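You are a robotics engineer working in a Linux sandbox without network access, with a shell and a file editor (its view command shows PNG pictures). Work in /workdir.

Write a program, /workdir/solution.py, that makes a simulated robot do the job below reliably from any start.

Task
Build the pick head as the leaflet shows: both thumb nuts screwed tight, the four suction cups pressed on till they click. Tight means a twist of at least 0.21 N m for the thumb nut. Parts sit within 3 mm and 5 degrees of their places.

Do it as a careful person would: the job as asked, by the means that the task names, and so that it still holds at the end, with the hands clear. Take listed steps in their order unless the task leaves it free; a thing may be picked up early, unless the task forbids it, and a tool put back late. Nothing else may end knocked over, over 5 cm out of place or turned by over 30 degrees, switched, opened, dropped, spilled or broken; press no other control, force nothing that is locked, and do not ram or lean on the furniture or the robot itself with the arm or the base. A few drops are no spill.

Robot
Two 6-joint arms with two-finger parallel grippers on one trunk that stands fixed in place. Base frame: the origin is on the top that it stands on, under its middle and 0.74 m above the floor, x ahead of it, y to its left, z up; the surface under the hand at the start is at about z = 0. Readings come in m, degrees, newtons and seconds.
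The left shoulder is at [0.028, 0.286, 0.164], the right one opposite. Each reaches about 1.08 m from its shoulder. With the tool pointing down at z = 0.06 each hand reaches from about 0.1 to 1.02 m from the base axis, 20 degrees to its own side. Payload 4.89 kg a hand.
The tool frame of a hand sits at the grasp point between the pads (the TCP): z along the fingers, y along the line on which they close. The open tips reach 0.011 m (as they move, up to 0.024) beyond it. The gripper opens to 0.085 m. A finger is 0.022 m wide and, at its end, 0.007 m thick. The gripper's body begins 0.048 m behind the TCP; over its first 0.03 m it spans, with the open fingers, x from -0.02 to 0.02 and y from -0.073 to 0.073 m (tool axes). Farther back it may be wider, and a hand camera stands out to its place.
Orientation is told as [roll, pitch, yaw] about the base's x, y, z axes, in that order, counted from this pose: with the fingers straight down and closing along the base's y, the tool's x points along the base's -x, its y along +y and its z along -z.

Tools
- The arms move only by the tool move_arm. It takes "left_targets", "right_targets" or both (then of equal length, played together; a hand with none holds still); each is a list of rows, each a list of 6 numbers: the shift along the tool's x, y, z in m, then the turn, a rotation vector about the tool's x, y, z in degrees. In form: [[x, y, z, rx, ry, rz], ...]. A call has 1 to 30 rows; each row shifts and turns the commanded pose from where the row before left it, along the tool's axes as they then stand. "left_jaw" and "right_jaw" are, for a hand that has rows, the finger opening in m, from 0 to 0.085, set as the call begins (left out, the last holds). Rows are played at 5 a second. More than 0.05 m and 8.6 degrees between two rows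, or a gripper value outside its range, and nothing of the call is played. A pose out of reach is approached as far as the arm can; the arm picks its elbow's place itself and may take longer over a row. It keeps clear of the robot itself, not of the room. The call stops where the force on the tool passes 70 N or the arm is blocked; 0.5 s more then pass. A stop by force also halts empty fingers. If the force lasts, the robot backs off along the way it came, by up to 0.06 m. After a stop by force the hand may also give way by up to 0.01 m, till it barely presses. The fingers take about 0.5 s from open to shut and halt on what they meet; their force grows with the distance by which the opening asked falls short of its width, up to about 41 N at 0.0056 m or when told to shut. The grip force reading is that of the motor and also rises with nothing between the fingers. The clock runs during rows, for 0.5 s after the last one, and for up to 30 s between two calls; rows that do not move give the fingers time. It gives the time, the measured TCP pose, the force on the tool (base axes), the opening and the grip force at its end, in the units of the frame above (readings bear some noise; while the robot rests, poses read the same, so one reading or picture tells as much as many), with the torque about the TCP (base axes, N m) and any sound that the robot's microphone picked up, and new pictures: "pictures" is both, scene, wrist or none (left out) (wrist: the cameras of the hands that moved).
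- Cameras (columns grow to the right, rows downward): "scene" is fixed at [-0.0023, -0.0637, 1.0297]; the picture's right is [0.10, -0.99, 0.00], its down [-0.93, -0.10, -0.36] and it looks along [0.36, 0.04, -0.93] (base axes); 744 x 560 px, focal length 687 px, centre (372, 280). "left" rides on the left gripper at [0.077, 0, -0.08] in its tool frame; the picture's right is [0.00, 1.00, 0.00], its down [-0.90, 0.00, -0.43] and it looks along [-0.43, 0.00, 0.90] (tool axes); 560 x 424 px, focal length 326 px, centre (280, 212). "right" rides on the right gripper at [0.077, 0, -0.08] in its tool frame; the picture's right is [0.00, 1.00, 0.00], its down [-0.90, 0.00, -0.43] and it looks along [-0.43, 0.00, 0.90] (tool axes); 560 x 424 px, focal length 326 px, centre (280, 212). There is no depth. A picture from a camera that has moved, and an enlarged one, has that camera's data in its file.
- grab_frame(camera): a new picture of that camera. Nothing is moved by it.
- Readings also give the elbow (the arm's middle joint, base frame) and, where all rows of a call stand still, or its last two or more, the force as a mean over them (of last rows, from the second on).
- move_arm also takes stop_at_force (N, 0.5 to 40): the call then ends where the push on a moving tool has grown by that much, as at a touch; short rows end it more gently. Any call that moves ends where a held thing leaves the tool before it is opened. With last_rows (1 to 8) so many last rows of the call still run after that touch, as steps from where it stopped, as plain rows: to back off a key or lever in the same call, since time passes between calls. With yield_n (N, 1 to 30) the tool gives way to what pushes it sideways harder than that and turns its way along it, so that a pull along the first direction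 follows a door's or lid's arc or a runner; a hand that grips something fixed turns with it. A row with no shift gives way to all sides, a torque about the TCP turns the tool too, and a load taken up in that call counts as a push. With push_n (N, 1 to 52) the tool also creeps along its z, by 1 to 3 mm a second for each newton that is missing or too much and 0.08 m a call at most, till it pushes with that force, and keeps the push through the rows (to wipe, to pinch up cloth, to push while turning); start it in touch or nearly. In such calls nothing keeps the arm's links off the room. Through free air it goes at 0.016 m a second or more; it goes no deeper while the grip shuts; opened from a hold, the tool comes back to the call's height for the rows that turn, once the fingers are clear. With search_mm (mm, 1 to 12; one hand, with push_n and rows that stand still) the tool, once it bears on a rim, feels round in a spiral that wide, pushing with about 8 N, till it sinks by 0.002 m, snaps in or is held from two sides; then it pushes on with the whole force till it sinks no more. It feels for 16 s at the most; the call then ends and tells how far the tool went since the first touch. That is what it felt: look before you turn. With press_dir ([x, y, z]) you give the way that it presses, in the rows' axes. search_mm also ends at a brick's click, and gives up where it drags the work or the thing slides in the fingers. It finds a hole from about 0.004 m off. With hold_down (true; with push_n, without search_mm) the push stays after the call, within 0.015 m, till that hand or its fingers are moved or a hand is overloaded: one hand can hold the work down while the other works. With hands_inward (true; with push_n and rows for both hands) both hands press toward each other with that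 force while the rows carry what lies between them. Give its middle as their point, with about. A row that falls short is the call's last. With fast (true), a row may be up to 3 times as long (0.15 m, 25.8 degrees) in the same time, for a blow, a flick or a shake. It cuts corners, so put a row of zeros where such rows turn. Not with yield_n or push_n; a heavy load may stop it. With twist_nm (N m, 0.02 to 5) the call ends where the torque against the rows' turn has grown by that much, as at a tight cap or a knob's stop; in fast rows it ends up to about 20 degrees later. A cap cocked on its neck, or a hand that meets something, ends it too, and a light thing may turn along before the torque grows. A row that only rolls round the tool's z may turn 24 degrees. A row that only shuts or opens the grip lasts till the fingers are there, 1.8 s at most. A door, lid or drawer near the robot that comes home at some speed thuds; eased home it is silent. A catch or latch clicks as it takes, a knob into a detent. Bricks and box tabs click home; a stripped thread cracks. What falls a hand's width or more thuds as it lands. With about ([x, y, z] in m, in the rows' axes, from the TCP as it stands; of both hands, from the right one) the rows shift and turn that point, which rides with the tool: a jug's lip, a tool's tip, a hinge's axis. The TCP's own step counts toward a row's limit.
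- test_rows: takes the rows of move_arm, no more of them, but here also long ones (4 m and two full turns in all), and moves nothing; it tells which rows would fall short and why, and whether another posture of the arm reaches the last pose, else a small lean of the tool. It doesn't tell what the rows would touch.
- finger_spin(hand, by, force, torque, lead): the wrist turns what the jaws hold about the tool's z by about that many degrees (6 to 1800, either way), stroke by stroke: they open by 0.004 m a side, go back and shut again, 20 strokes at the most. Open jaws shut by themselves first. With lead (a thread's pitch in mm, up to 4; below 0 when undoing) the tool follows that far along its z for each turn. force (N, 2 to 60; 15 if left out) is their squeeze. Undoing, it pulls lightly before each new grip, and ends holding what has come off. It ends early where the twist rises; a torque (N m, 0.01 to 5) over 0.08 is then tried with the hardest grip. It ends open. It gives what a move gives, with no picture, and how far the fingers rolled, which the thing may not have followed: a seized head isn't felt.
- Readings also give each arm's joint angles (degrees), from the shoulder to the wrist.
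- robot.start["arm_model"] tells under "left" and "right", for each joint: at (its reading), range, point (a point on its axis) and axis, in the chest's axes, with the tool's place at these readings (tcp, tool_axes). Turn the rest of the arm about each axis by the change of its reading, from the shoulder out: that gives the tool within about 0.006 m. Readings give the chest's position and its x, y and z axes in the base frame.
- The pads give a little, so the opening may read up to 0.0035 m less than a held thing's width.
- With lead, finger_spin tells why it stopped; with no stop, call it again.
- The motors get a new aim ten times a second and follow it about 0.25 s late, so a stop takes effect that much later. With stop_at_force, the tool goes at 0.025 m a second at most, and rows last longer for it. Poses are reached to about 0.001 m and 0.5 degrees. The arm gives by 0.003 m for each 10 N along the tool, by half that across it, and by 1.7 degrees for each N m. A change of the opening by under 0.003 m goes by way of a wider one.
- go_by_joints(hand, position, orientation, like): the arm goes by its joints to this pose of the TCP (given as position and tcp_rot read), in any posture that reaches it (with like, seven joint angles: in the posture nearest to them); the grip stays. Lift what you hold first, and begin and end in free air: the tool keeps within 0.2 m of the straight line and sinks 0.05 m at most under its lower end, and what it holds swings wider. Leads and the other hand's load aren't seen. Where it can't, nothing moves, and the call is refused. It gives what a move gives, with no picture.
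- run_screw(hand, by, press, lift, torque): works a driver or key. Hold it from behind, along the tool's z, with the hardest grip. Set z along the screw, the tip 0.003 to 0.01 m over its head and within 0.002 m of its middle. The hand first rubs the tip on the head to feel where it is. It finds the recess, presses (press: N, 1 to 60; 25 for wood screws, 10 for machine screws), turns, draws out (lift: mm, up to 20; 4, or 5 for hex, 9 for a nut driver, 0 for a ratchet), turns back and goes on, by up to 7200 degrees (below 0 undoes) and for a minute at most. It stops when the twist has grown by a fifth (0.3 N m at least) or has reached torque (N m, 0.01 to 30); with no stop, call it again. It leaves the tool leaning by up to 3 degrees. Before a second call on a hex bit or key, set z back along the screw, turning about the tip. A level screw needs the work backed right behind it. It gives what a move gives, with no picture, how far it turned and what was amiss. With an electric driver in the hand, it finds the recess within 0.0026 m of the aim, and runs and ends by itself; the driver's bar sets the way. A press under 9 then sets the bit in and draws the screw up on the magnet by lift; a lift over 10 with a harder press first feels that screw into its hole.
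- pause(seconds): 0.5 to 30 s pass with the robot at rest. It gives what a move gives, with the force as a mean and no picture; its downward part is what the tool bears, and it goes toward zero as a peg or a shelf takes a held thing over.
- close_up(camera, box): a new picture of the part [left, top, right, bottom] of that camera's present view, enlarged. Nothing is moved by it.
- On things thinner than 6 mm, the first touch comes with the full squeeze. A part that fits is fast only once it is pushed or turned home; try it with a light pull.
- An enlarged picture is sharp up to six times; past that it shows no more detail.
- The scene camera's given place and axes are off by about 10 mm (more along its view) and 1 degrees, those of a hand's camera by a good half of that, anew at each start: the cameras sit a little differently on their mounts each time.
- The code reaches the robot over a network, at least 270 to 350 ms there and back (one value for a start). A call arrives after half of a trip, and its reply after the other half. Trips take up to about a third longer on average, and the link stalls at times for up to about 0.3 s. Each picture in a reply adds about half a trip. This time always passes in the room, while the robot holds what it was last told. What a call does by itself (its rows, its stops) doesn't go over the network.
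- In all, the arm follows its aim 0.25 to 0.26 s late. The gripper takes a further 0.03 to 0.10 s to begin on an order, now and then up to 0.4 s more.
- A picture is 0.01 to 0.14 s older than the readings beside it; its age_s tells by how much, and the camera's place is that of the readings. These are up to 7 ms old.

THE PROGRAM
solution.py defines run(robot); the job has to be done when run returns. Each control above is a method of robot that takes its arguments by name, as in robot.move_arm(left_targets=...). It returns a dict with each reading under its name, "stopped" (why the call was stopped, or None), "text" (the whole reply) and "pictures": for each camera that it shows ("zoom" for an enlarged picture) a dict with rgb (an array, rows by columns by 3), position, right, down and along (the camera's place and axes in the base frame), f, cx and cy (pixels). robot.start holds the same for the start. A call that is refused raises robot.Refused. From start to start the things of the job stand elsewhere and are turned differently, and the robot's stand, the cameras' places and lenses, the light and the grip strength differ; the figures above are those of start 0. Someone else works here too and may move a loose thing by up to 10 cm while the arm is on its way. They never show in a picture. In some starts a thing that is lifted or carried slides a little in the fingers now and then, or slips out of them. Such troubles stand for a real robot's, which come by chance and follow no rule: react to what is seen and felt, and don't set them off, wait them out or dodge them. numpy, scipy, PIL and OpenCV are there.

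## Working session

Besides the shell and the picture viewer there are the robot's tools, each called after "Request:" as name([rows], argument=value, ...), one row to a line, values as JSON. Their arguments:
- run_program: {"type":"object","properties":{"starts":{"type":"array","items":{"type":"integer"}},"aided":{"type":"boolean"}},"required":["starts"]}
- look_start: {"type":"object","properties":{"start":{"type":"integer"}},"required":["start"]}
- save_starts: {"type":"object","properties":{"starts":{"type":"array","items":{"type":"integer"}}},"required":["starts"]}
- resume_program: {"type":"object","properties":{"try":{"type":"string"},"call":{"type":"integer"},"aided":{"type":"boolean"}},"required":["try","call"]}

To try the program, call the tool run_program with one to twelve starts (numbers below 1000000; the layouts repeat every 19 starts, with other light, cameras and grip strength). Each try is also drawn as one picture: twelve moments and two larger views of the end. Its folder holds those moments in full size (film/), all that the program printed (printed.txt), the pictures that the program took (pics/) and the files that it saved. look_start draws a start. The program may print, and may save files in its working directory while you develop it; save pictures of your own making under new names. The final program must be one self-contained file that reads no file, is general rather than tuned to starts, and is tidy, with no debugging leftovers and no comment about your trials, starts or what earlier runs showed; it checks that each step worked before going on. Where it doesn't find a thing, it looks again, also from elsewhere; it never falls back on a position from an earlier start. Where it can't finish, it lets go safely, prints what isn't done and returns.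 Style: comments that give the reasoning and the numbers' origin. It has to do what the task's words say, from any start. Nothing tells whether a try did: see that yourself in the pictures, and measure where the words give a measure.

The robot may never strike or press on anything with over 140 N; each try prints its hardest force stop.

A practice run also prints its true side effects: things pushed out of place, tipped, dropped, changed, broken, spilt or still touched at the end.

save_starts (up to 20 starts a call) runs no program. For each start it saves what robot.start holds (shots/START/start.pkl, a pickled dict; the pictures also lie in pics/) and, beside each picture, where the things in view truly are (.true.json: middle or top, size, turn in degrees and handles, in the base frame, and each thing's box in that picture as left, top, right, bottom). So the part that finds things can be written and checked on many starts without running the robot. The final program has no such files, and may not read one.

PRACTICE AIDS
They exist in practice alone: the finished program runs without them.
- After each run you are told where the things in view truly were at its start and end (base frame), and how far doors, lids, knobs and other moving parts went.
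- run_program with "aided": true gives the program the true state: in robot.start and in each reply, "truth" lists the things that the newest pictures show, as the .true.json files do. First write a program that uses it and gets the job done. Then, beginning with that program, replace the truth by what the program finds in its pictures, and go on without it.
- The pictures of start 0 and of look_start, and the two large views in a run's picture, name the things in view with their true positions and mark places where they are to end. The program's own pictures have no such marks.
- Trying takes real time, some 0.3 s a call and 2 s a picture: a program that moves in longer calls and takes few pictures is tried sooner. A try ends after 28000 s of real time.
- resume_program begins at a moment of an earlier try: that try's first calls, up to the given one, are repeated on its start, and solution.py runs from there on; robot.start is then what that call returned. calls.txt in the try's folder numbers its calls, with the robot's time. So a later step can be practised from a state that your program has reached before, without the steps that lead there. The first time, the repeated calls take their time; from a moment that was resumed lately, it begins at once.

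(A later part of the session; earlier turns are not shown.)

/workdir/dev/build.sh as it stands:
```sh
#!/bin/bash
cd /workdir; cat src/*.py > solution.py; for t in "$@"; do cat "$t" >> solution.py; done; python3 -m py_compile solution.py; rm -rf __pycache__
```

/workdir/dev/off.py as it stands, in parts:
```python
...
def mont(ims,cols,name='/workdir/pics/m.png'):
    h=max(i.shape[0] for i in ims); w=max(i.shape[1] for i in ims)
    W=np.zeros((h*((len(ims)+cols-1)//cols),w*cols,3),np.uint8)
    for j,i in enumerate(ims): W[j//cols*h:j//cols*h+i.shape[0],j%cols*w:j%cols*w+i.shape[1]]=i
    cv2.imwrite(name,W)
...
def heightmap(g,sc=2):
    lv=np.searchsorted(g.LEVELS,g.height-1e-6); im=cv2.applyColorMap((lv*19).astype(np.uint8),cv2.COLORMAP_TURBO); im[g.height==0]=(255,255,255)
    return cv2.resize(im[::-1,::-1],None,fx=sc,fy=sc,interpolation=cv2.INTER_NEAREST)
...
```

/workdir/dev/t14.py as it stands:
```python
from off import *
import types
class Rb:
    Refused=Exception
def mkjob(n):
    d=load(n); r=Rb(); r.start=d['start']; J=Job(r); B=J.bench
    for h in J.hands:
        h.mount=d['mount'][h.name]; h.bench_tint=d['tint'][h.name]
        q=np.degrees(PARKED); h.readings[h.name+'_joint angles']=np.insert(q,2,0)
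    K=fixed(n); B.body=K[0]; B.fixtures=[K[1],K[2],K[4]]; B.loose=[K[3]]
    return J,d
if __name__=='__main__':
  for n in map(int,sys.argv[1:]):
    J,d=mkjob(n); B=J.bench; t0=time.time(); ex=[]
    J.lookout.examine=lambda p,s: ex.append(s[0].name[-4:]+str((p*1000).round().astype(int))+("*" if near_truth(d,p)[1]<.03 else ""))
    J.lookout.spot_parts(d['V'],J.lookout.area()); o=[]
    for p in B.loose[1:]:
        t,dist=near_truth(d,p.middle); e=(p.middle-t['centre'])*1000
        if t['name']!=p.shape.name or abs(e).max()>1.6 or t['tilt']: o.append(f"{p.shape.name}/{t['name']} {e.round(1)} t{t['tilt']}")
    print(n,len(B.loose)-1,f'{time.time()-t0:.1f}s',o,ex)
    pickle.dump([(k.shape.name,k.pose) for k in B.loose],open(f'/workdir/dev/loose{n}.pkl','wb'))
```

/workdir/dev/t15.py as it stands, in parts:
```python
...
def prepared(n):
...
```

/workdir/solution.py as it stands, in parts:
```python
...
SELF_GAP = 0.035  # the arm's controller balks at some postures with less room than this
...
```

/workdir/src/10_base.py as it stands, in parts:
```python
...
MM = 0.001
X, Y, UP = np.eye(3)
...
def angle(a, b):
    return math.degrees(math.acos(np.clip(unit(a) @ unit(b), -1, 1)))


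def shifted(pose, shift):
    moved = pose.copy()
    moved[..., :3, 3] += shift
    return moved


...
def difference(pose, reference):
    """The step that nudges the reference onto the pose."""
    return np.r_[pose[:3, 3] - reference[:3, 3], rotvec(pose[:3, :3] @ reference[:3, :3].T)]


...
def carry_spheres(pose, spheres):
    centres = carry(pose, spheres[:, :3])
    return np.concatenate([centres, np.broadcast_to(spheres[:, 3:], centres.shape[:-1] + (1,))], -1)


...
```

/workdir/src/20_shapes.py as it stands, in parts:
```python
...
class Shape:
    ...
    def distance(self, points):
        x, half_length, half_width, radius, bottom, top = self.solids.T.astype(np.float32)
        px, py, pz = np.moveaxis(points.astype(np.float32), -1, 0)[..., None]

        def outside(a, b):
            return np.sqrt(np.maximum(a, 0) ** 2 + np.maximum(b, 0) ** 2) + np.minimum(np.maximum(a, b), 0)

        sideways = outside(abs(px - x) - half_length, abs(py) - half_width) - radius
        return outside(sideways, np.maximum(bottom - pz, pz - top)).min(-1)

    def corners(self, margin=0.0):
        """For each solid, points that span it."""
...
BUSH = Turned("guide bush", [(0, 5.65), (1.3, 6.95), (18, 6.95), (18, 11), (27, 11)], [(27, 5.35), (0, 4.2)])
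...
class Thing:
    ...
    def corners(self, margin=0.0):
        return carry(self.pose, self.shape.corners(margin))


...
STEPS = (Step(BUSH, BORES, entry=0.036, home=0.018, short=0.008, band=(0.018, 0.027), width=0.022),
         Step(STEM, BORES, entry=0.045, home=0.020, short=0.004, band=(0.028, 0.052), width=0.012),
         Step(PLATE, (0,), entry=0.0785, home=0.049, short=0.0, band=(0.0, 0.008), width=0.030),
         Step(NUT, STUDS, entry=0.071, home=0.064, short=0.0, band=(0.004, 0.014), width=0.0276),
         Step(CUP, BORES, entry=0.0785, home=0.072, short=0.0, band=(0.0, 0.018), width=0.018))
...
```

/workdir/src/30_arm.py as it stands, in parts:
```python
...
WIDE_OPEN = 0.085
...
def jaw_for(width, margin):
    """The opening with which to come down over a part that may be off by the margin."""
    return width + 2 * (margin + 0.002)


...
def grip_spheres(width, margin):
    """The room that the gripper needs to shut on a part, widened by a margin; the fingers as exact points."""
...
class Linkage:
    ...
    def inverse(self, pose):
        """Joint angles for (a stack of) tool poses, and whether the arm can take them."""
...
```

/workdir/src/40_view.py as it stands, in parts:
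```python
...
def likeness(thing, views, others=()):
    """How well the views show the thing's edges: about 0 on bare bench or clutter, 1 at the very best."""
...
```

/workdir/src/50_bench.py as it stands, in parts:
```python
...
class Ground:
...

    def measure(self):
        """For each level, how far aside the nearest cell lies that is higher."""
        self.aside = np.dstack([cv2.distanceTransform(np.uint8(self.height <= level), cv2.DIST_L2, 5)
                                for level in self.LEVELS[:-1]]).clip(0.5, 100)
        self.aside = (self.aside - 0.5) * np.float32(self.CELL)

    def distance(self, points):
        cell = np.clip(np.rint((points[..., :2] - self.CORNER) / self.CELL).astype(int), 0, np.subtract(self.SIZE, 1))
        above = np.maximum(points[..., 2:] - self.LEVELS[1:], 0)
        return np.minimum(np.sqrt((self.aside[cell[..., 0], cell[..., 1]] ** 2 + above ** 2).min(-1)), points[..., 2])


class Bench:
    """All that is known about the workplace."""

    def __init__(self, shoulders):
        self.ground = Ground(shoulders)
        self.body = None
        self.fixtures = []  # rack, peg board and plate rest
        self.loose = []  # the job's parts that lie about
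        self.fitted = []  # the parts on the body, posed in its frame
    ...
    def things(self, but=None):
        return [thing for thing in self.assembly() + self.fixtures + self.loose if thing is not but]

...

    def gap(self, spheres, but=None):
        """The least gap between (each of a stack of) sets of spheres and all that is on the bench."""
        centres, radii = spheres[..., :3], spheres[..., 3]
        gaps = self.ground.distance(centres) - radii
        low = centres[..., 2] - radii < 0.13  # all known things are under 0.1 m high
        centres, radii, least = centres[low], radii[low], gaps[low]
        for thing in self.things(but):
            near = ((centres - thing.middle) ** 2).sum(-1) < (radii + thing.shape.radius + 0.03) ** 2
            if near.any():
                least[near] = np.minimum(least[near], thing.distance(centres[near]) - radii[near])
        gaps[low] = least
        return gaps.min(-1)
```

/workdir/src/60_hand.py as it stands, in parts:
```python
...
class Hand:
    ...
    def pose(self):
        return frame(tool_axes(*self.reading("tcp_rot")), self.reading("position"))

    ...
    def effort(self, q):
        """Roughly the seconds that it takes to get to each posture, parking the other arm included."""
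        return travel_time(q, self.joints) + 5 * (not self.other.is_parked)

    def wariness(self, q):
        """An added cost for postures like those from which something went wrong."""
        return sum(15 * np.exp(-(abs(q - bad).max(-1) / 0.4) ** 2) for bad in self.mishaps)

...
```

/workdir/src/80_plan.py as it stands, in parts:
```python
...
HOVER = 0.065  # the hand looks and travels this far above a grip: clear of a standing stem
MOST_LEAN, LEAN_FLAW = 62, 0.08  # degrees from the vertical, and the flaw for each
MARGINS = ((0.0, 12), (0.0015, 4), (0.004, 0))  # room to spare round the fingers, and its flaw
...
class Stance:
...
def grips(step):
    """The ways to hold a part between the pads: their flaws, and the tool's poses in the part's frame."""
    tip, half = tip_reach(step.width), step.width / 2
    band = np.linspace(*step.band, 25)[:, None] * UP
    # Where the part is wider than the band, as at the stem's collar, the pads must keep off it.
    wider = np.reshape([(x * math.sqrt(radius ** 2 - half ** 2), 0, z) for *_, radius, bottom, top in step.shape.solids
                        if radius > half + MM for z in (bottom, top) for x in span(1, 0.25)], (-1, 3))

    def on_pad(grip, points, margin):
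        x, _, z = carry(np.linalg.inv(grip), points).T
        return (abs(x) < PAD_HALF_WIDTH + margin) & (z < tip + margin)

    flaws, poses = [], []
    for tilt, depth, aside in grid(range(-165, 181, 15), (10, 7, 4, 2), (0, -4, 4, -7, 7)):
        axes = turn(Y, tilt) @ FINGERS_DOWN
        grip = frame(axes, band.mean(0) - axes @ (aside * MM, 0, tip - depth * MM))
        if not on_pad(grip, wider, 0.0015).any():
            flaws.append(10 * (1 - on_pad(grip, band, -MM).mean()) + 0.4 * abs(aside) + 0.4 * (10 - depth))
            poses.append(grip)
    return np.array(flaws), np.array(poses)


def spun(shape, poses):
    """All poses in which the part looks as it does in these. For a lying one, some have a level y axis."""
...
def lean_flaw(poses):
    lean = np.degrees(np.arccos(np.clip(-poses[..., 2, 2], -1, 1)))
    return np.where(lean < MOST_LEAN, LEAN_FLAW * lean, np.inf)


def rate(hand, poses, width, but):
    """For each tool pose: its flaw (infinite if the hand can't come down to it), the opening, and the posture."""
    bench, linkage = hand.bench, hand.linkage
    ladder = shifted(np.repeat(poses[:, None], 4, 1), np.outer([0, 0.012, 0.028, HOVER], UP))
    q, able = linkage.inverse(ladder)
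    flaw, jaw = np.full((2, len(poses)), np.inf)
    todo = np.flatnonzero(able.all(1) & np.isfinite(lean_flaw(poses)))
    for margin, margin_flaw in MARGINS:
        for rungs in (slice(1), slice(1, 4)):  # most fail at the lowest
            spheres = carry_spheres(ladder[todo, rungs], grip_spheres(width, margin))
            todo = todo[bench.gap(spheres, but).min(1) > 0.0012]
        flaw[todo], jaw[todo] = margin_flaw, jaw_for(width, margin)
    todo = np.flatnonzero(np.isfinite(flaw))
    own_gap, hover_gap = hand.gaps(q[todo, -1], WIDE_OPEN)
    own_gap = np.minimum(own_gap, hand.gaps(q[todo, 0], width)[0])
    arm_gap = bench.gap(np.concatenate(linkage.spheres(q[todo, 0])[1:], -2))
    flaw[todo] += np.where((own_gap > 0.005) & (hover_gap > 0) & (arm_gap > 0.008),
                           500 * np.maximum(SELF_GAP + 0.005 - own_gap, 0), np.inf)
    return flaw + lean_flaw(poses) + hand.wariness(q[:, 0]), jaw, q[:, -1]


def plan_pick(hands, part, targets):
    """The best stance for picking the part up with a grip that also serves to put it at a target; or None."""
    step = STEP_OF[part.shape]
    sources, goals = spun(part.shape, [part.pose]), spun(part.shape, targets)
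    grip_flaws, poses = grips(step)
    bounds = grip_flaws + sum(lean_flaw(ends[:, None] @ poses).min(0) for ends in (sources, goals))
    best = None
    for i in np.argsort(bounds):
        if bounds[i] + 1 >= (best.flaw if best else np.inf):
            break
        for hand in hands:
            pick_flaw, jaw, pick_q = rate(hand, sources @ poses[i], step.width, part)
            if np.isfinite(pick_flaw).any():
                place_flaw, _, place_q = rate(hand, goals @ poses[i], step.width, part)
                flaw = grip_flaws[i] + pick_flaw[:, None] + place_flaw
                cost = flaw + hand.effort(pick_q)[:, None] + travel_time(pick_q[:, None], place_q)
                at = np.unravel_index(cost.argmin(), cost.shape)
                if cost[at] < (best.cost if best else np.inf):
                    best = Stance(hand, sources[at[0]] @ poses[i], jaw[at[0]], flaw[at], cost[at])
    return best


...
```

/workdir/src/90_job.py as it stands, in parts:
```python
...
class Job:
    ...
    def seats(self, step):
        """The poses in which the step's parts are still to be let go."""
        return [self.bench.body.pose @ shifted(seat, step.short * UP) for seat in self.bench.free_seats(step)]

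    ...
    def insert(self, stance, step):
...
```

```bash
kill -- -$(cat /tmp/bash_jobs.1000/83a0c99c6cd4/pid); cd /workdir/dev; OMP_NUM_THREADS=1 timeout 200 python3 -u -m cProfile -s cumtime t15.py 0 | head -24 | cut -c1-250
```

```text
0 15 40.1s bush[195   2] l f0 lean0 m4.0 2.0s | bush[303 293] r f4 lean15 m4.0 1.9s | bush[450 153] r f2 lean0 m4.0 1.3s | stem[395 142] r f2 lean0 m4.0 1.1s | stem[228 290] r f5 lean0 m4.0 3.8s | stem[114  36] l f6 lean15 m4.0 8.0s | nut[ 201 -318] 
         2711843 function calls (2695428 primitive calls) in 41.293 seconds

   Ordered by: cumulative time

   ncalls  tottime  percall  cumtime  percall filename:lineno(function)
    417/1    0.010    0.000   41.303   41.303 {built-in method builtins.exec}
        1    0.002    0.002   41.303   41.303 t15.py:1(<module>)
       15    0.060    0.004   40.053    2.670 solution_src:1374(plan_pick)
      331    0.157    0.000   39.035    0.118 solution_src:1353(rate)
     2979    8.766    0.003   32.749    0.011 solution_src:827(gap)
   144312   11.472    0.000   11.472    0.000 {method 'reduce' of 'numpy.ufunc' objects}
    61566    0.104    0.000    8.200    0.000 {method 'sum' of 'numpy.ndarray' objects}
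    61566    0.052    0.000    8.096    0.000 _methods.py:49(_sum)
     5568    0.036    0.000    6.987    0.001 solution_src:258(distance)
     2979    4.561    0.002    6.714    0.002 solution_src:776(distance)
     5568    2.941    0.001    6.369    0.001 solution_src:172(distance)
      662    0.046    0.000    5.782    0.009 solution_src:953(gaps)
    16190    0.047    0.000    3.099    0.000 {method 'min' of 'numpy.ndarray' objects}
    16190    0.020    0.000    3.052    0.000 _methods.py:45(_amin)
       60    0.006    0.000    3.032    0.051 __init__.py:1(<module>)
     2648    1.737    0.001    2.127    0.001 solution_src:109(sphere_gap)
      662    0.030    0.000    2.028    0.003 solution_src:426(own_gap)
    62424    1.527    0.000    1.884    0.000 solution_src:91(carry)
```

```bash
cd /workdir && python3 - <<'E'
def sub(f,a,b):
    s=open(f).read(); assert s.count(a)==1,(f,a,s.count(a)); open(f,'w').write(s.replace(a,b))
s=open('src/50_bench.py').read()
a=s.index('    def gap(self, spheres, but=None):')
s=s[:a]+'''    def gap(self, spheres, but=None):
        """The least gap between (each of a stack of) sets of spheres and all that is on the bench; exact if small."""
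        centres, radii = spheres[..., :3].reshape(-1, 3), spheres[..., 3].ravel()
        gaps = self.ground.distance(centres) - radii
        low = np.flatnonzero(centres[:, 2] - radii < 0.115)  # no known thing is over 0.09 m high
        x, y, reach = centres[low, 0], centres[low, 1], radii[low] + 0.02
        for thing in self.things(but):
            middle = thing.middle
            near = low[np.maximum(abs(x - middle[0]), abs(y - middle[1])) < reach + thing.shape.radius]
            if len(near):
                gaps[near] = np.minimum(gaps[near], thing.distance(centres[near]) - radii[near])
        return gaps.reshape(spheres.shape[:-1]).min(-1)
'''
a=s.index('    def measure(self):'); b=s.index('class Bench:')
s=s[:a]+'''    def measure(self):
        """For each level, how far aside the nearest cell lies that is higher."""
        cells = [cv2.distanceTransform(np.uint8(self.height <= level), cv2.DIST_L2, 5) for level in self.LEVELS[:-1]]
        self.aside = (np.clip(cells, 0.5, 100) - 0.5) * self.CELL

    def distance(self, points):
        i, j = np.clip(np.rint((points[:, :2] - self.CORNER) / self.CELL).astype(int), 0, np.subtract(self.SIZE, 1)).T
        above = np.maximum(points[:, 2] - self.LEVELS[1:, None], 0)
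        return np.minimum(np.sqrt((self.aside[:, i, j] ** 2 + above ** 2).min(0)), points[:, 2])


'''+s[b:]
open('src/50_bench.py','w').write(s)
sub('src/20_shapes.py','''        x, half_length, half_width, radius, bottom, top = self.solids.T.astype(np.float32)
        px, py, pz = np.moveaxis(points.astype(np.float32), -1, 0)[..., None]
''','''        x, half_length, half_width, radius, bottom, top = self.solids.T[..., None].astype(np.float32)
        px, py, pz = points.reshape(-1, 3).T.astype(np.float32, order="C")
''')
sub('src/20_shapes.py',"np.maximum(bottom - pz, pz - top)).min(-1)","np.maximum(bottom - pz, pz - top)).min(0).reshape(points.shape[:-1])")
s=open('src/80_plan.py').read()
a=s.index('def rate('); b=s.index('def plan_pick')
s=s[:a]+'''def rate(hand, poses, width, but):
    """For each tool pose: its flaw (infinite if the hand can't come down to it), the opening, and the posture."""
    bench, linkage = hand.bench, hand.linkage
    q, able = linkage.inverse(np.array([poses, shifted(poses, HOVER * UP)]))
    flaw, jaw = np.full((2, len(poses)), np.inf)
    todo = np.flatnonzero(able.all(0) & np.isfinite(lean_flaw(poses)))
    for margin, margin_flaw in MARGINS:
        # The second height is for things that overhang the fingertips.
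        for height in (0, 0.015):
            spheres = carry_spheres(shifted(poses[todo], height * UP), grip_spheres(width, margin))
            todo = todo[bench.gap(spheres, but) > 0.0012]
        flaw[todo], jaw[todo] = margin_flaw, jaw_for(width, margin)
    todo = np.flatnonzero(np.isfinite(flaw))
    if len(todo):
        own_gap, hover_gap = hand.gaps(q[1, todo], WIDE_OPEN)
        own_gap = np.minimum(own_gap, linkage.own_gap(q[0, todo], width))
        arm_gap = bench.gap(np.concatenate(linkage.spheres(q[0, todo])[1:], -2))
        flaw[todo] += np.where((own_gap > 0.005) & (hover_gap > 0) & (arm_gap > 0.008),
                               500 * np.maximum(SELF_GAP + 0.005 - own_gap, 0), np.inf)
    return flaw + lean_flaw(poses) + hand.wariness(q[0]), jaw, q[1]


'''+s[b:]
s=s.replace("MOST_LEAN, LEAN_FLAW = 62, 0.08","MOST_LEAN, LEAN_FLAW = 62, 0.15").replace("10 * (1 - on_pad(grip, band, -MM).mean()) + 0.4 * abs(aside) + 0.4 * (10 - depth)","15 * (1 - on_pad(grip, band, -MM).mean()) + abs(aside) + 0.5 * (10 - depth)").replace("bounds[i] + 1 >=","bounds[i] + 3 >=")
s=s.replace('''            if np.isfinite(pick_flaw).any():
''','''            pick_cost = grip_flaws[i] + pick_flaw + hand.effort(pick_q)
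            if pick_cost.min() < (best.cost if best else np.inf):
''').replace("cost = flaw + hand.effort(pick_q)[:, None] + travel_time","cost = pick_cost[:, None] + place_flaw + travel_time")
open('src/80_plan.py','w').write(s)
E
cd dev; cat > /tmp/d.py <<'E'
import sys; sys.path.insert(0,'/workdir/dev')
from t15 import *
J,d=prepared(0); B=J.bench; step=STEPS[0]
part=[p for p in B.loose if p.shape is BUSH and p.middle[1]>.28][0]
f,g=grips(step); i=[k for k in np.argsort(f) if g[k][2,2]<-.999][0]; print(f[i])
for h in J.hands:
    fl,jaw,q=rate(h,spun(BUSH,[part.pose])@g[i],step.width,part); print(h.name,fl.round(0),h.effort(q).round(0))
    fl,jaw,q=rate(h,spun(BUSH,J.seats(step)[:1])@g[i],step.width,part); print(h.name,fl.round(0))
E
OMP_NUM_THREADS=1 python3 /tmp/d.py; OMP_NUM_THREADS=1 timeout 200 python3 -u -m cProfile -s cumtime t15.py 0 | head -18 | cut -c1-350
```

```text
0.0
left [inf inf inf inf inf inf inf inf inf inf inf inf inf inf inf inf inf inf inf inf inf inf inf inf] [4. 4. 4. 4. 4. 4. 4. 4. 4. 4. 4. 4. 4. 5. 4. 4. 4. 4. 4. 4. 4. 4. 4. 4.]
left [ 0.  0. inf  0.  0.  4.  0.  4.  0.  0.  0.  0.  0.  0.  0.  0.  0.  4.  0.  4.  0.  0.  0.  0.]
right [inf inf inf inf inf inf inf inf inf inf inf inf inf inf inf inf inf inf inf inf inf inf inf inf] [2. 2. 2. 2. 2. 2. 2. 2. 2. 2. 2. 2. 3. 3. 4. 4. 4. 5. 4. 4. 3. 3. 3. 2.]
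right [ 0.  0.  0.  0.  0.  4.  0.  4. inf  0.  0.  0.  0.  0.  0.  0.  0.  4.  0.  4.  0.  0.  0.  0.]
0 15 7.9s bush[303 293] r f6 lean15 m4.0 0.7s | stem[114  36] l f10 lean15 m4.0 1.2s | nut[ 201 -318] l f13 lean15 m4.0 1.6s
         1347406 function calls (1330990 primitive calls) in 9.160 seconds

   Ordered by: cumulative time

   ncalls  tottime  percall  cumtime  percall filename:lineno(function)
    417/1    0.011    0.000    9.165    9.165 {built-in method builtins.exec}
        1    0.001    0.001    9.165    9.165 t15.py:1(<module>)
       15    0.010    0.001    7.918    0.528 solution_src:1374(plan_pick)
      167    0.066    0.000    6.974    0.042 solution_src:1352(rate)
     1182    1.305    0.001    4.893    0.004 solution_src:826(gap)
       60    0.007    0.000    3.078    0.051 __init__.py:1(<module>)
     1182    1.166    0.001    1.385    0.001 solution_src:775(distance)
     3176    0.017    0.000    1.290    0.000 solution_src:258(distance)
    510/1    0.006    0.000    1.135    1.135 <frozen importlib._bootstrap>:1349(_find_and_load)
    509/1    0.005    0.000    1.134    1.134 <frozen importlib._bootstrap>:1304(_find_and_load_unlocked)
    488/1    0.004    0.000    1.133    1.133 <frozen importlib._bootstrap>:911(_load_unlocked)
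    398/1    0.002    0.000    1.133    1.133 <frozen importlib._bootstrap_external>:1017(exec_module)
```

```bash
cd /workdir/dev; cat > t16.py <<'E'
from t15 import *
ims=[]
for n in map(int,sys.argv[1:]):
    J,d=prepared(n); B=J.bench; g=B.ground; im=heightmap(g,4)
    def px(p): 
        c=(p[:2]-g.CORNER)/g.CELL; return int((g.SIZE[1]-c[1]-.5)*4),int((g.SIZE[0]-c[0]-.5)*4)
    for t in B.things():
        for s in t.corners(): cv2.polylines(im,[cv2.convexHull(np.array([px(p) for p in s]))],True,(0,0,0))
    y=B.body.middle[1]; a=px(np.array([.62,y+.55])); b=px(np.array([-.02,y-.5])); ims.append(im[a[1]:b[1],a[0]:b[0]])
mont(ims,1)
E
OMP_NUM_THREADS=1 python3 t16.py 0 4
```

```text
(no output)
```

View /workdir/pics/m.png

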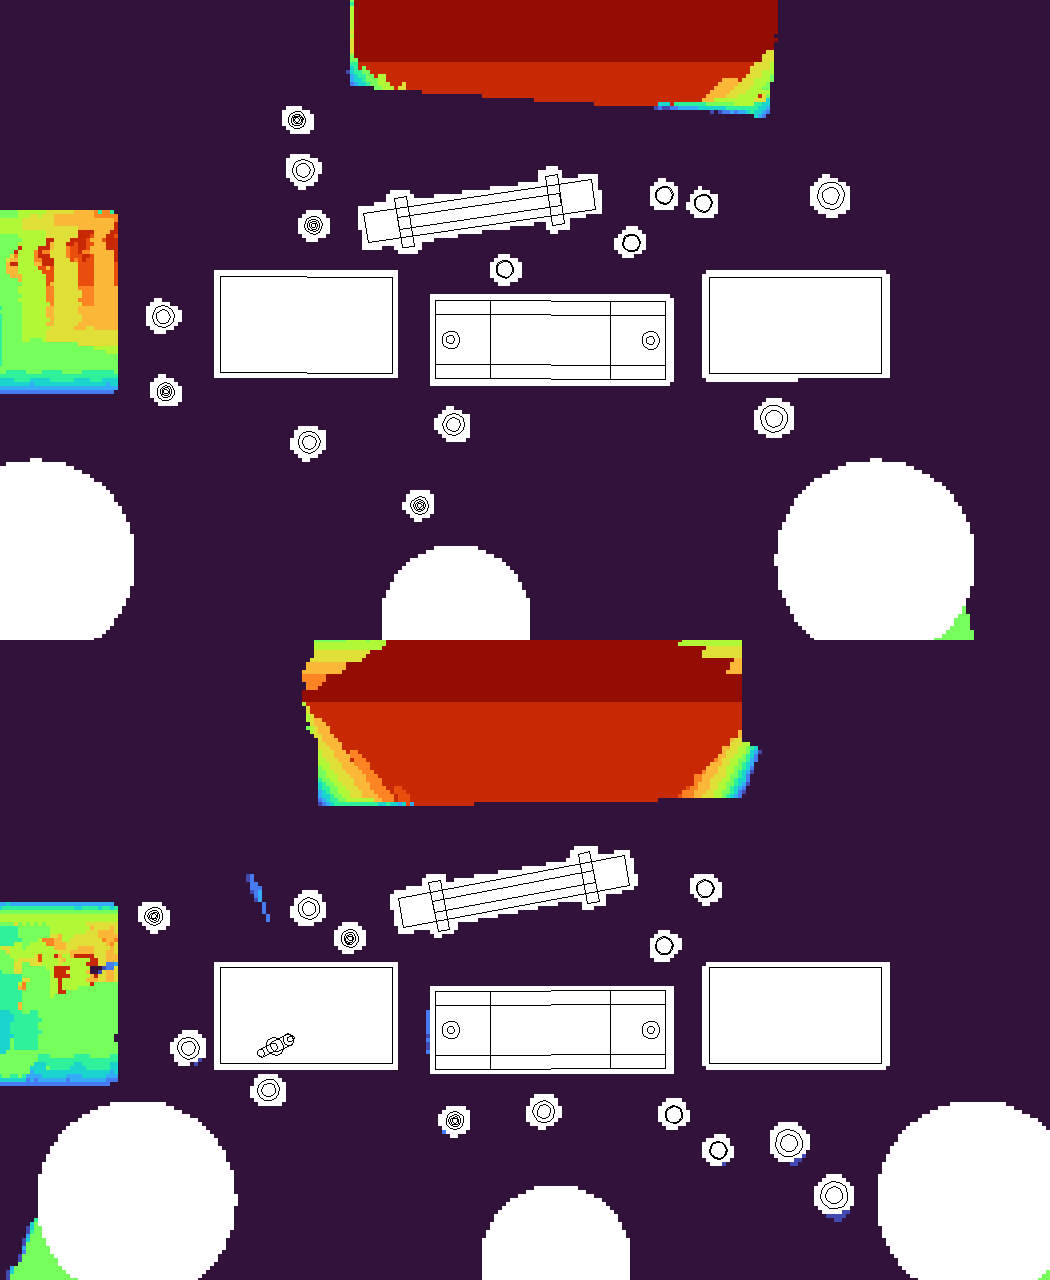

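```bash
cd /workdir/dev; (OMP_NUM_THREADS=1 timeout 500 python3 -u t15.py 1 2 3 4 7 > /tmp/a.txt &  OMP_NUM_THREADS=1 timeout 500 python3 -u t15.py 10 11 16 17 18 > /tmp/b.txt; wait); cat /tmp/a.txt /tmp/b.txt
```

```text
1 15 6.1s stem[195 376] l f17 lean30 m4.0 2.0s | plate[425 -24] r f9 lean15 m1.5 0.4s | nut[ 191 -296] l f8 lean0 m4.0 0.2s
2 15 7.0s stem[86 51] l f16 lean15 m4.0 2.2s | nut[ 137 -303] l f13 lean0 m4.0 0.9s | cup[464  32] r f12 lean0 m1.5 0.5s
3 15 8.5s bush[213 374] l f9 lean15 m4.0 0.8s | bush[277 359] l f7 lean15 m4.0 0.9s | cup[124   8] l f16 lean0 m4.0 2.7s
4 15 9.1s bush[212 367] l f14 lean30 m4.0 2.7s | stem[344 402] l f10 lean15 m4.0 0.5s | stem[214 280] NONE 1.2s | nut[  65 -278] l f28 lean30 m1.5 2.5s | cup[ 110 -162] l f9 lean0 m4.0 0.1s
7 15 6.5s nut[ 268 -366] r f10 lean15 m4.0 1.1s | cup[ 231 -413] r f14 lean15 m4.0 0.8s | cup[ 240 -313] NONE 2.5s
10 15 5.7s nut[ 99 -83] r f7 lean0 m4.0 0.1s | cup[442   0] l f11 lean0 m4.0 0.9s | cup[ 107 -140] r f8 lean0 m4.0 0.4s
11 15 6.3s bush[199 294] r f6 lean0 m4.0 0.4s | bush[236 396] l f13 lean15 m1.5 1.5s | stem[285 215] r f7 lean6 m4.0 0.2s | cup[ 192 -302] l f14 lean0 m4.0 0.6s | cup[ 556 -253] r f12 lean0 m1.5 0.3s
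16 15 14.8s stem[227 384] l f10 lean15 m4.0 1.0s | stem[162 365] r f20 lean15 m4.0 2.1s | stem[302 401] l f10 lean15 m4.0 0.4s | nut[  28 -224] r f22 lean30 m1.5 2.9s | nut[ 188 -284] l f21 lean13 m1.5 2.4s | cup[106 -25] l f21 lean0 m4.0 3.8s | cup[ 95 -96] r f7 lean0 m4.0 0.2s
17 15 9.4s bush[331 401] r f6 lean15 m4.0 0.5s | stem[246 393] l f10 lean15 m4.0 0.9s | nut[ 169 -352] l f22 lean15 m4.0 1.9s | cup[109  -6] l f23 lean15 m4.0 4.6s
   examine 0.24 nozzle stem   [337.  354.8   4.6] tilt 92.7 yaw 161.79 [0.341, 0.361, 0.01] 78 2.4
   examine 0.38 nozzle stem   [279.  178.4  32.5] tilt 19.0 yaw -21.51 [0.22, 0.115, 0.014] 0 2.3
   examine 0.36 nozzle stem   [275.3 221.5  31.1] tilt 24.0 yaw -179.53 [0.22, 0.115, 0.014] 0 2.4
   examine 0.32 nozzle stem   [278.3 263.7  33.4] tilt 13.7 yaw -31.98 [0.341, 0.361, 0.01] 78 2.4
   examine 0.27 nozzle stem   [276.5 305.6  31.2] tilt 14.8 yaw -30.48 [0.341, 0.361, 0.01] 78 2.5
18 14 7.1s cup[ 173 -428] l f36 lean45 m4.0 4.8s
```

```bash
cd /workdir && df -h . | tail -1 && du -sh runs && cat > dev/tail_log.py <<'E'


# ---- dev only
import pickle as _pk, time as _tm, traceback as _tb, builtins as _bi
_log = open('log.txt', 'w', buffering=1); _ev = open('events.pkl', 'wb'); _S = {'n': 0, 'job': None, 'calls': 0}
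def _t(): return _S['job'].hands[0].readings['time_s'] if _S['job'] else 0
def L(*a): _bi.print(f"[{_t():6.1f} c{_S['calls']}]", *a, file=_log)
def print(*a): L(*a); _bi.print(f"[{_t():.0f}]", *a)
def _pp(t): return f"{t.shape.name.split()[-1]} {(t.middle*1000).round(1)} t{angle(t.axis,UP):.1f}"
def _ev_save(tag, views, thing, others, start=None):
    _S['n'] += 1
    _pk.dump(dict(n=_S['n'], tag=tag, t=_t(), views=[(v.hand.name, v.hand.mount, v.hand.bench_tint, v.tool, cv2.imencode('.png', v.rgb)[1], v.focal, v.centre, v.robot.astype(np.float32)) for v in views],
                  thing=(thing.shape.name, thing.pose), start=start, others=[(o.shape.name, o.pose) for o in others]), _ev); _ev.flush()
    return _S['n']
_fit = fit
def fit(thing, views, tie, others=(), **k):
    r = _fit(thing, views, tie, others, **k)
    who = _tb.extract_stack(limit=4); names = [f.name for f in who]
    if 'spot_parts' not in names[-3:] and 'sight_body' not in names and names[-2] != 'search':
        d = difference(r.pose, thing.pose); tag = '/'.join(names[-3:-1])
        L(f"  #{_ev_save(tag, views, r, others, thing.pose)} {tag} {_pp(r)} d{(d[:3]*1000).round(1)} {np.degrees(d[3:]).round(1)} L{likeness(r, views, others):.2f}")
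    return r
_search = search
def search(shape, views, places, turns, tie, others):
    like, r = _search(shape, views, places, turns, tie, others)
    if len(turns) > 1:
        d = (r.middle - places.mean(0)) @ views[0].tool[:3, :3]
        L(f"  #{_ev_save('search', views, r, others, places.mean(0))} search {_pp(r)} dtool{(d*1000).round(1)} L{like:.2f}")
    elif like > .4: L(f"  spot {_pp(r)} L{like:.2f}")
    return like, r
def _wrap(cls, name):
    f = getattr(cls, name)
    def g(self, *a, **k):
        def s(x):
            if isinstance(x, Thing): return _pp(x)
            if isinstance(x, Stance): return f"{x.hand.name} {(x.pose[:3,3]*1000).round()} lean{angle(-x.pose[:3,2],UP):.0f} jaw{x.jaw*1000:.0f} f{x.flaw:.0f}"
            if isinstance(x, np.ndarray) and x.shape == (3,): return str((x*1000).round())
            return ''
        L(name, *filter(None, map(s, a))); return f(self, *a, **k)
    setattr(cls, name, g)
for _n in ('pick', 'insert', 'set_down', 'tighten', 'recover', 'finish'): _wrap(Job, _n)
for _n in ('examine', 'review', 'search_all', 'survey', 'spot_parts'): _wrap(Lookout, _n)
class _R:
    def __init__(s, r): s.r = r; s.Refused = r.Refused; s.start = r.start
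    def __getattr__(s, k):
        f = getattr(s.r, k)
        def g(**a):
            rep = f(**a); _S['calls'] += 1
            if k in ('move_arm', 'finger_spin', 'pause'):
                h = a.get('hand') or ('left' if 'left_targets' in a else 'right')
                keep = [x[:200] for x in rep['text'].split('\n') if not x.startswith(('left_', 'right_', 'chest', 'time_s', 'truth', 'left joints', 'right joints'))]
                o = {q: v for q, v in a.items() if 'targets' not in q and q not in ('press_dir', 'hand')}
                if keep or set(o) - {h + '_jaw'} or o.get(h + '_jaw') == 0:
                    L(f"    {k} {h[0]} {o} at {(np.array(rep[h+'_position'])*1000).round(1)} op{rep[h+'_opening']*1000:.1f} F{rep[h+'_wrist_force']} T{rep[h+'_wrist_torque'][2]}", *keep)
            return rep
        return g
_init = Job.__init__
def _i(self, robot): _init(self, robot); _S['job'] = self
Job.__init__ = _i
_run = run
def run(robot):
    t0 = _tm.time()
    try: _run(_R(robot))
    except Exception: print(_tb.format_exc()[-900:])
    J = _S['job']; print('fitted', len(J.bench.fitted), 'real', round(_tm.time() - t0), 'cpu', round(_tm.process_time()), 'calls', _S['calls'])
E
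dev/build.sh dev/tail_log.py
```

```text
/dev/vda        252G  1.9G   80G   3% /
435M	runs
```

Request:
run_program(starts=[1,10])

```text
start 1: the program ran to its end; ended at 576 s after 255 calls; force stops 0; side effects: none; picture: runs/011_start1/film.png
truly, at the start (base frame, m): guide bush middle [0.444, 0.158, 0.014], turned -66.0 degrees; nozzle stem middle [0.153, 0.097, 0.029], turned -98.0 degrees; guide bush middle [0.194, 0.041, 0.014], turned 53.0 degrees; nozzle stem middle [0.206, 0.167, 0.029], turned -49.0 degrees; guide bush middle [0.432, 0.247, 0.014], turned -104.0 degrees; guide bush middle [0.415, 0.344, 0.014], turned 32.0 degrees; nozzle stem middle [0.373, 0.113, 0.029], turned -22.0 degrees; keeper plate middle [0.426, -0.023, 0.018], turned -86.0 degrees; suction cup middle [0.357, 0.031, 0.009], turned -35.0 degrees; suction cup middle [0.483, -0.231, 0.009], turned -79.0 degrees; suction cup middle [0.343, -0.149, 0.009], turned -14.0 degrees; suction cup middle [0.126, -0.205, 0.019], turned 134.0 degrees; thumb nut middle [0.191, -0.296, 0.017], turned 14.0 degrees; thumb nut middle [0.524, -0.222, 0.007], turned -97.0 degrees; leaflet middle [0.583, 0.045, 0.133], turned -92.0 degrees; red plug-in card middle [0.39, 0.478, 0.028], turned 0.0 degrees
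truly, at the end (base frame, m): guide bush middle [0.28, 0.059, 0.032], turned -114.0 degrees; nozzle stem middle [0.28, -0.013, 0.049], turned -152.0 degrees; guide bush middle [0.28, 0.023, 0.032], turned 72.0 degrees; nozzle stem middle [0.28, 0.022, 0.049], turned -78.0 degrees; guide bush middle [0.28, -0.013, 0.032], turned -63.0 degrees; nozzle stem middle [0.28, -0.049, 0.049], turned -63.0 degrees; guide bush middle [0.28, -0.049, 0.032], turned -2.0 degrees; nozzle stem middle [0.281, 0.059, 0.049], turned -12.0 degrees; keeper plate middle [0.426, -0.023, 0.018], turned -86.0 degrees; suction cup middle [0.357, 0.031, 0.009], turned -35.0 degrees; suction cup middle [0.483, -0.231, 0.009], turned -79.0 degrees; suction cup middle [0.343, -0.149, 0.009], turned -14.0 degrees; suction cup middle [0.126, -0.205, 0.019], turned 134.0 degrees; thumb nut middle [0.191, -0.296, 0.017], turned 14.0 degrees; thumb nut middle [0.524, -0.222, 0.007], turned -97.0 degrees
[187] setback: there is no clear way for the left arm
[215] setback: there is no clear way for the left arm
[383] setback: there is no room to grip a keeper plate
[399] setback: there is no room to grip a keeper plate
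[418] setback: there is no room to grip a keeper plate
[436] setback: there is no room to grip a keeper plate
[454] setback: there is no room to grip a keeper plate
[474] setback: there is no room to grip a keeper plate
[494] setback: there is no room to grip a keeper plate
[511] setback: there is no room to grip a keeper plate
[529] setback: there is no room to grip a keeper plate
[546] setback: there is no room to grip a keeper plate
[564] setback: there is no room to grip a keeper plate
[564] stopped: too many setbacks
[576] fitted 8 real 717 cpu 94 calls 255

start 10: the program ran to its end; ended at 564 s after 226 calls; force stops 0; side effects: none; picture: runs/011_start10/film.png
truly, at the start (base frame, m): guide bush middle [0.369, 0.214, 0.014], turned -52.0 degrees; nozzle stem middle [0.48, 0.193, 0.029], turned -176.0 degrees; guide bush middle [0.399, 0.149, 0.014], turned 83.0 degrees; nozzle stem middle [0.142, 0.216, 0.029], turned 144.0 degrees; guide bush middle [0.219, 0.193, 0.014], turned 27.0 degrees; nozzle stem middle [0.352, 0.121, 0.008], turned 104.0 degrees; guide bush middle [0.453, 0.242, 0.014], turned -12.0 degrees; nozzle stem middle [0.203, -0.015, 0.029], turned -121.0 degrees; keeper plate middle [0.4, 0.005, 0.018], turned -90.0 degrees; suction cup middle [0.442, 0.0, 0.009], turned -115.0 degrees; suction cup middle [0.351, 0.063, 0.009], turned 176.0 degrees; suction cup middle [0.107, -0.14, 0.009], turned -9.0 degrees; thumb nut middle [0.396, -0.178, 0.007], turned 136.0 degrees; thumb nut middle [0.098, -0.083, 0.007], turned 66.0 degrees; leaflet middle [0.59, -0.059, 0.133], turned -96.0 degrees; plate rest middle [0.4, 0.005, 0.007], turned -90.0 degrees
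truly, at the end (base frame, m): guide bush middle [0.28, -0.049, 0.032], turned -27.0 degrees; nozzle stem middle [0.48, 0.193, 0.029], turned -176.0 degrees; guide bush middle [0.281, 0.023, 0.032], turned 89.0 degrees; nozzle stem middle [0.142, 0.216, 0.029], turned 144.0 degrees; guide bush middle [0.28, 0.059, 0.032], turned 20.0 degrees; nozzle stem middle [0.352, 0.121, 0.008], turned 104.0 degrees; guide bush middle [0.28, -0.013, 0.032], turned -81.0 degrees; nozzle stem middle [0.203, -0.015, 0.029], turned -121.0 degrees; keeper plate middle [0.4, 0.005, 0.018], turned -90.0 degrees; suction cup middle [0.442, 0.0, 0.009], turned -115.0 degrees; suction cup middle [0.351, 0.063, 0.009], turned 176.0 degrees; suction cup middle [0.107, -0.14, 0.009], turned -9.0 degrees; suction cup middle [0.319, -0.395, 0.009], turned 81.0 degrees; thumb nut middle [0.396, -0.178, 0.007], turned 136.0 degrees; thumb nut middle [0.098, -0.083, 0.007], turned 66.0 degrees
[227] setback: the guide bush doesn't look seated
[281] setback: the guide bush didn't go in
[305] setback: the guide bush didn't go in
[328] setback: the guide bush didn't go in
[423] setback: the guide bush didn't go in
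[447] setback: the guide bush didn't go in
[471] setback: the guide bush didn't go in
[518] setback: there is no room to grip a guide bush
[545] setback: there is no room to grip a guide bush
[545] stopped: too many setbacks
[564] fitted 3 real 845 cpu 84 calls 226
```

```bash
cd /workdir; sed -n '1,200p' runs/011_start1/log.txt | grep -v "spot " | cut -c1-210 | head -90
```

```text
[  10.9 c4] survey
[ 123.6 c48]   #1 spot_flat/confirm rack [294.8 250.   16. ] t0.0 d[-0.2 -0.1  0. ] [ 0.  -0.   0.1] L0.99
[ 123.6 c48]   #2 spot_flat/confirm board [ 191.7 -265.1    5. ] t0.0 d[-0.8 -0.2 -0. ] [ 0.  -0.  -1.2] L0.80
[ 123.6 c48]   #3 spot_flat/confirm plate [425.9 -22.8  18. ] t0.0 d[ 0.9 -0.4 -0. ] [-0.   0.   1.1] L0.95
[ 123.6 c48] spot_parts
[ 123.6 c48] pick bush [194.1  41.1  13.5] t0.0 left [194.  41.  37.] lean0 jaw34 f0
[ 141.5 c51]   #4 pick/confirm bush [194.4  41.   13.5] t0.0 d[ 0.3 -0.1 -0. ] [  0.   0. -25.] L0.89
[ 144.0 c53]     move_arm l {'stop_at_force': 6} at [193.8  41.6  37.5] op34.5 F[0.7, 0.6, 0.4] T0.0
[ 148.3 c54]     move_arm l {'left_jaw': 0.0} at [193.8  41.6  37.5] op20.6 F[0.0, 0.2, 0.3] T-0.01
[ 150.8 c55] insert left [279.  23.  63.] lean0 jaw34 f0
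[ 152.8 c58]   #5 search bush [281.8  22.4 103.8] t0.5 dtool[-1.  -0.1  1.4] L0.83
[ 152.8 c58]   #6 track_body/confirm body [280.3   5.   35.5] t0.0 d[ 0.3 -0.1  0. ] [0. 0. 0.] L0.95
[ 155.6 c60]     move_arm l {'stop_at_force': 6} at [279.3  23.6  64.9] op20.6 F[3.0, -0.2, -0.9] T0.0
[ 161.4 c64]   #7 track_body/confirm body [280.3   5.1  35.5] t0.0 d[ 0.   0.1 -0. ] [ 0.  0. -0.] L0.94
[ 161.4 c65]   #8 insert/check_seat bush [280.8  23.2  29.8] t0.8 d[ 0.3  0.2 -1.7] [-0.1  0.8 -0. ] L0.90
[ 161.4 c65] pick bush [444.  158.2  13.5] t0.0 left [440. 159.  39.] lean15 jaw34 f6
[ 165.5 c68]   #9 pick/confirm bush [444.1 158.   13.5] t0.0 d[ 0.  -0.2 -0. ] [ -0.   -0.  -28.2] L0.91
[ 168.3 c70]     move_arm l {'stop_at_force': 6} at [439.4 158.5  38.1] op34.0 F[-1.2, 0.6, -0.1] T0.0
[ 172.6 c71]     move_arm l {'left_jaw': 0.0} at [439.4 158.5  38.3] op21.8 F[0.8, -0.8, 0.1] T0.01
[ 175.1 c72] insert left [278.  63.  64.] lean15 jaw29 f6
[ 178.2 c75]   #10 search bush [279.8  58.2 102.7] t1.3 dtool[-1.4 -0.1  1.4] L0.85
[ 178.2 c75]   #11 track_body/confirm body [280.4   4.7  35.5] t0.0 d[ 0.1 -0.4  0. ] [ 0.  -0.  -0.1] L0.89
[ 181.0 c77]     move_arm l {'stop_at_force': 6} at [277.9  64.1  66. ] op21.8 F[-2.7, -3.9, 0.3] T-0.04
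[ 187.3 c81]   #12 track_body/confirm body [280.3   4.9  35.5] t0.0 d[-0.1  0.2  0. ] [ 0. -0.  0.] L0.90
[ 187.3 c82]   #13 insert/check_seat bush [280.5  58.4  30.4] t0.6 d[ 0.1 -0.2 -1.1] [ 0.5  0.3 -0. ] L0.94
[ 187.3 c82] pick bush [431.9 247.   13.5] t0.0 left [432. 247.  37.] lean0 jaw34 f0
[ 187.3 c82] setback: there is no clear way for the left arm
[ 187.3 c82] recover
[ 187.3 c82] review [432. 247.  13.]
[ 201.0 c88]   #14 track_body/confirm body [280.3   5.2  35.5] t0.0 d[0.  0.3 0. ] [ 0.   0.  -0.2] L0.86
[ 201.0 c88]   #15 review/confirm bush [432.  247.2  13.5] t0.0 d[0.1 0.2 0. ] [  0.  -0. -10.] L0.89
[ 201.0 c88] spot_parts
[ 201.0 c88] pick bush [432.  247.2  13.5] t0.0 left [432. 247.  37.] lean0 jaw34 f0
[ 205.5 c91]   #16 pick/confirm bush [431.8 247.2  13.5] t0.0 d[-0.2 -0.1 -0. ] [  0.   -0.  -32.4] L0.92
[ 208.3 c93]     move_arm l {'stop_at_force': 6} at [431.8 247.4  37.6] op33.9 F[-0.4, 0.0, -0.5] T0.01
[ 212.6 c94]     move_arm l {'left_jaw': 0.0} at [431.7 247.4  37.6] op21.9 F[1.0, -0.2, 0.7] T0.05
[ 215.2 c95] insert left [280. -13.  64.] lean0 jaw34 f0
[ 215.2 c95] setback: there is no clear way for the left arm
[ 215.2 c95] recover
[ 216.8 c96] insert left [280. -13.  64.] lean0 jaw34 f0
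[ 221.2 c99]   #17 search bush [278.1 -13.  101.5] t1.5 dtool[-1.8 -0.1  2.3] L0.83
[ 221.2 c99]   #18 track_body/confirm body [279.8   5.2  35.5] t0.0 d[-0.6 -0.   0. ] [0.  0.  0.2] L0.92
[ 224.0 c101]     move_arm l {'stop_at_force': 6} at [281.8 -11.6  73.5] op21.9 F[-0.8, 0.9, 0.3] T0.02 stopped in row 4 (left hand): the force on the tool changed by as much as was asked; the commanded pose no
[ 225.6 c102]     move_arm l {'push_n': 12, 'search_mm': 3} at [280.6 -12.2  60.2] op21.9 F[-0.2, -0.2, 0.4] T0.0 the left tool went since the first touch: [-0.0008, -0.0007, -0.0128] stopped in row 3 (left han
[ 233.4 c106]   #19 track_body/confirm body [279.6   5.3  35.5] t0.0 d[-0.2  0.2  0. ] [ 0.  0. -0.] L0.89
[ 233.4 c107]   #20 insert/check_seat bush [279.6 -13.1  30. ] t0.7 d[-0.1 -0.1 -1.5] [ 0.6 -0.2 -0. ] L0.91
[ 233.4 c107] pick bush [414.6 344.   13.5] t0.0 left [415. 344.  37.] lean0 jaw34 f0
[ 240.3 c110]   #21 pick/confirm bush [414.9 343.8  13.5] t0.0 d[ 0.4 -0.2 -0. ] [  0.   -0.  -27.5] L0.93
[ 243.0 c112]     move_arm l {'stop_at_force': 6} at [415.2 343.3  35.6] op33.7 F[-0.2, -0.1, -0.4] T-0.03
[ 247.3 c113]     move_arm l {'left_jaw': 0.0} at [415.3 343.3  35.8] op21.7 F[-0.5, -0.2, 0.6] T-0.01
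[ 250.0 c114] insert left [279. -49.  62.] lean0 jaw34 f0
[ 255.6 c117]   #22 search bush [279.1 -50.  101.8] t1.7 dtool[-1.7 -0.1  2. ] L0.77
[ 255.6 c117]   #23 track_body/confirm body [279.8   4.8  35.5] t0.0 d[ 0.3 -0.5  0. ] [ 0.  0. -0.] L0.94
[ 258.3 c119]     move_arm l {'stop_at_force': 6} at [281.4 -48.7  71.6] op21.7 F[-0.1, 0.3, -0.7] T0.0 stopped in row 3 (left hand): the force on the tool changed by as much as was asked; the commanded pose no
[ 259.9 c120]     move_arm l {'push_n': 12, 'search_mm': 3} at [279.9 -48.7  60.4] op21.7 F[-1.2, -0.2, 0.8] T-0.02 the left tool went since the first touch: [-0.0005, 0.0, -0.0103] stopped in row 3 (left hand)
[ 266.9 c124]   #24 track_body/confirm body [279.9   5.2  35.5] t0.0 d[0.  0.4 0. ] [-0.  0.  0.] L0.87
[ 266.9 c125]   #25 insert/check_seat bush [279.7 -49.4  30. ] t0.6 d[-0.2 -0.1 -1.5] [ 0.6 -0.2 -0. ] L0.90
[ 266.9 c125] pick stem [373.8 112.7  29.2] t0.0 left [374. 113.  55.] lean0 jaw24 f2
[ 271.0 c128]   #26 pick/confirm stem [373.6 112.3  29.2] t0.0 d[-0.2 -0.4 -0. ] [ -0.  -0. -10.] L0.57
[ 271.0 c128]   #27 pick/confirm plate [426.  -23.3  18. ] t0.0 d[ 0.1 -0.4  0. ] [ 0.  -0.   0.1] L0.93
[ 273.6 c130]     move_arm l {'stop_at_force': 6} at [374.3 111.7  57.3] op24.2 F[0.9, 0.9, -0.6] T0.04
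[ 277.8 c131]     move_arm l {'left_jaw': 0.0} at [374.5 110.8  57.5] op11.6 F[0.3, 0.4, 0.2] T-0.02
[ 280.4 c132] insert left [281.  58.  81.] lean0 jaw24 f0
[ 282.4 c135]   #28 search stem [283.7  52.1 105.6] t18.3 dtool[-9.7  0.1 13.4] L0.41
[ 282.4 c135]   #29 track_body/confirm body [280.3   4.9  35.5] t0.0 d[ 0.5 -0.3  0. ] [ 0.  -0.  -0.1] L0.91
[ 285.1 c137]     move_arm l {'stop_at_force': 6} at [281.9  56.6  80.4] op11.6 F[-0.1, 0.1, 0.0] T0.0
[ 291.8 c141]   #30 track_body/confirm body [280.3   4.9  35.5] t0.0 d[-0. -0.  0.] [ 0.  -0.   0.1] L0.92
[ 291.8 c142]   #31 insert/check_seat stem [280.5  58.7  48.2] t0.3 d[ 0.1 -0.  -1.1] [0.2 0.2 0. ] L0.59
[ 291.8 c142] pick stem [206.3 166.9  29.2] t0.0 right [206. 167.  55.] lean0 jaw24 f2
[ 303.8 c146]   #32 pick/confirm stem [206.6 166.8  29.2] t0.0 d[ 0.2 -0.1 -0. ] [-0.  -0.  -0.9] L0.61
[ 306.9 c148]     move_arm r {'stop_at_force': 6} at [208.1 166.1  53.7] op24.2 F[0.4, -0.7, 0.3] T0.02
[ 311.1 c149]     move_arm r {'right_jaw': 0.0} at [208.1 166.2  53.9] op12.2 F[0.7, -1.8, 0.2] T0.0
[ 313.6 c150] insert right [281.  21.  78.] lean0 jaw24 f0
[ 316.9 c153]   #33 search stem [282.9  19.9 112.5] t22.4 dtool[-5.   0.4  7.1] L0.42
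[ 316.9 c153]   #34 track_body/confirm body [280.2   5.1  35.5] t0.0 d[-0.1  0.3  0. ] [ 0. -0. -0.] L0.96
[ 319.6 c155]     move_arm r {'stop_at_force': 6} at [281.8  20.3  77.9] op11.4 F[-1.2, 0.1, -0.1] T-0.02
[ 326.2 c159]   #35 track_body/confirm body [280.    4.9  35.5] t0.0 d[-0.2 -0.2  0. ] [ 0. -0.  0.] L0.92
[ 326.2 c160]   #36 insert/check_seat stem [280.3  22.5  49.7] t0.1 d[ 0.1 -0.5  0.4] [ 0.1  0.1 -0. ] L0.60
[ 326.2 c160] pick stem [152.8  97.4  29.3] t0.0 right [153.  97.  55.] lean0 jaw24 f2
[ 330.7 c163]   #37 pick/confirm stem [152.7  97.   29.3] t0.0 d[-0.1 -0.4 -0. ] [-0.  -0.  -5.9] L0.53
[ 333.6 c165]     move_arm r {'stop_at_force': 6} at [152.7  96.2  54.5] op24.1 F[0.2, -0.2, -0.6] T-0.01
[ 337.9 c166]     move_arm r {'right_jaw': 0.0} at [152.6  96.1  54.6] op11.6 F[-0.1, 0.3, -0.2] T-0.01
[ 340.4 c167] insert right [280. -13.  79.] lean0 jaw24 f0
[ 343.4 c170]   #38 search stem [283.3 -20.3 106.6] t20.6 dtool[-8.   0.6 11.5] L0.40
[ 343.4 c170]   #39 track_body/confirm body [280.4   4.9  35.5] t0.0 d[0.4 0.  0. ] [ 0. -0. -0.] L0.95
[ 345.9 c172]     move_arm r {'stop_at_force': 6} at [281.1 -12.8  79.7] op11.6 F[-3.6, -1.0, 0.2] T-0.02
[ 352.2 c176]   #40 track_body/confirm body [280.3   5.5  35.5] t0.0 d[-0.1  0.6  0. ] [-0. -0. -0.] L0.88
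[ 352.2 c177]   #41 insert/check_seat stem [280.5 -13.   48.4] t0.3 d[ 0.2 -0.1 -0.8] [-0.3 -0.1 -0. ] L0.65
[ 352.2 c177] pick stem [194.9 376.   29.3] t0.0 right [201. 367.  58.] lean30 jaw24 f22
[ 358.5 c180]   #42 pick/confirm stem [195.2 376.5  29.3] t0.0 d[ 0.3  0.5 -0. ] [-0.  -0.  -7.8] L0.91
```

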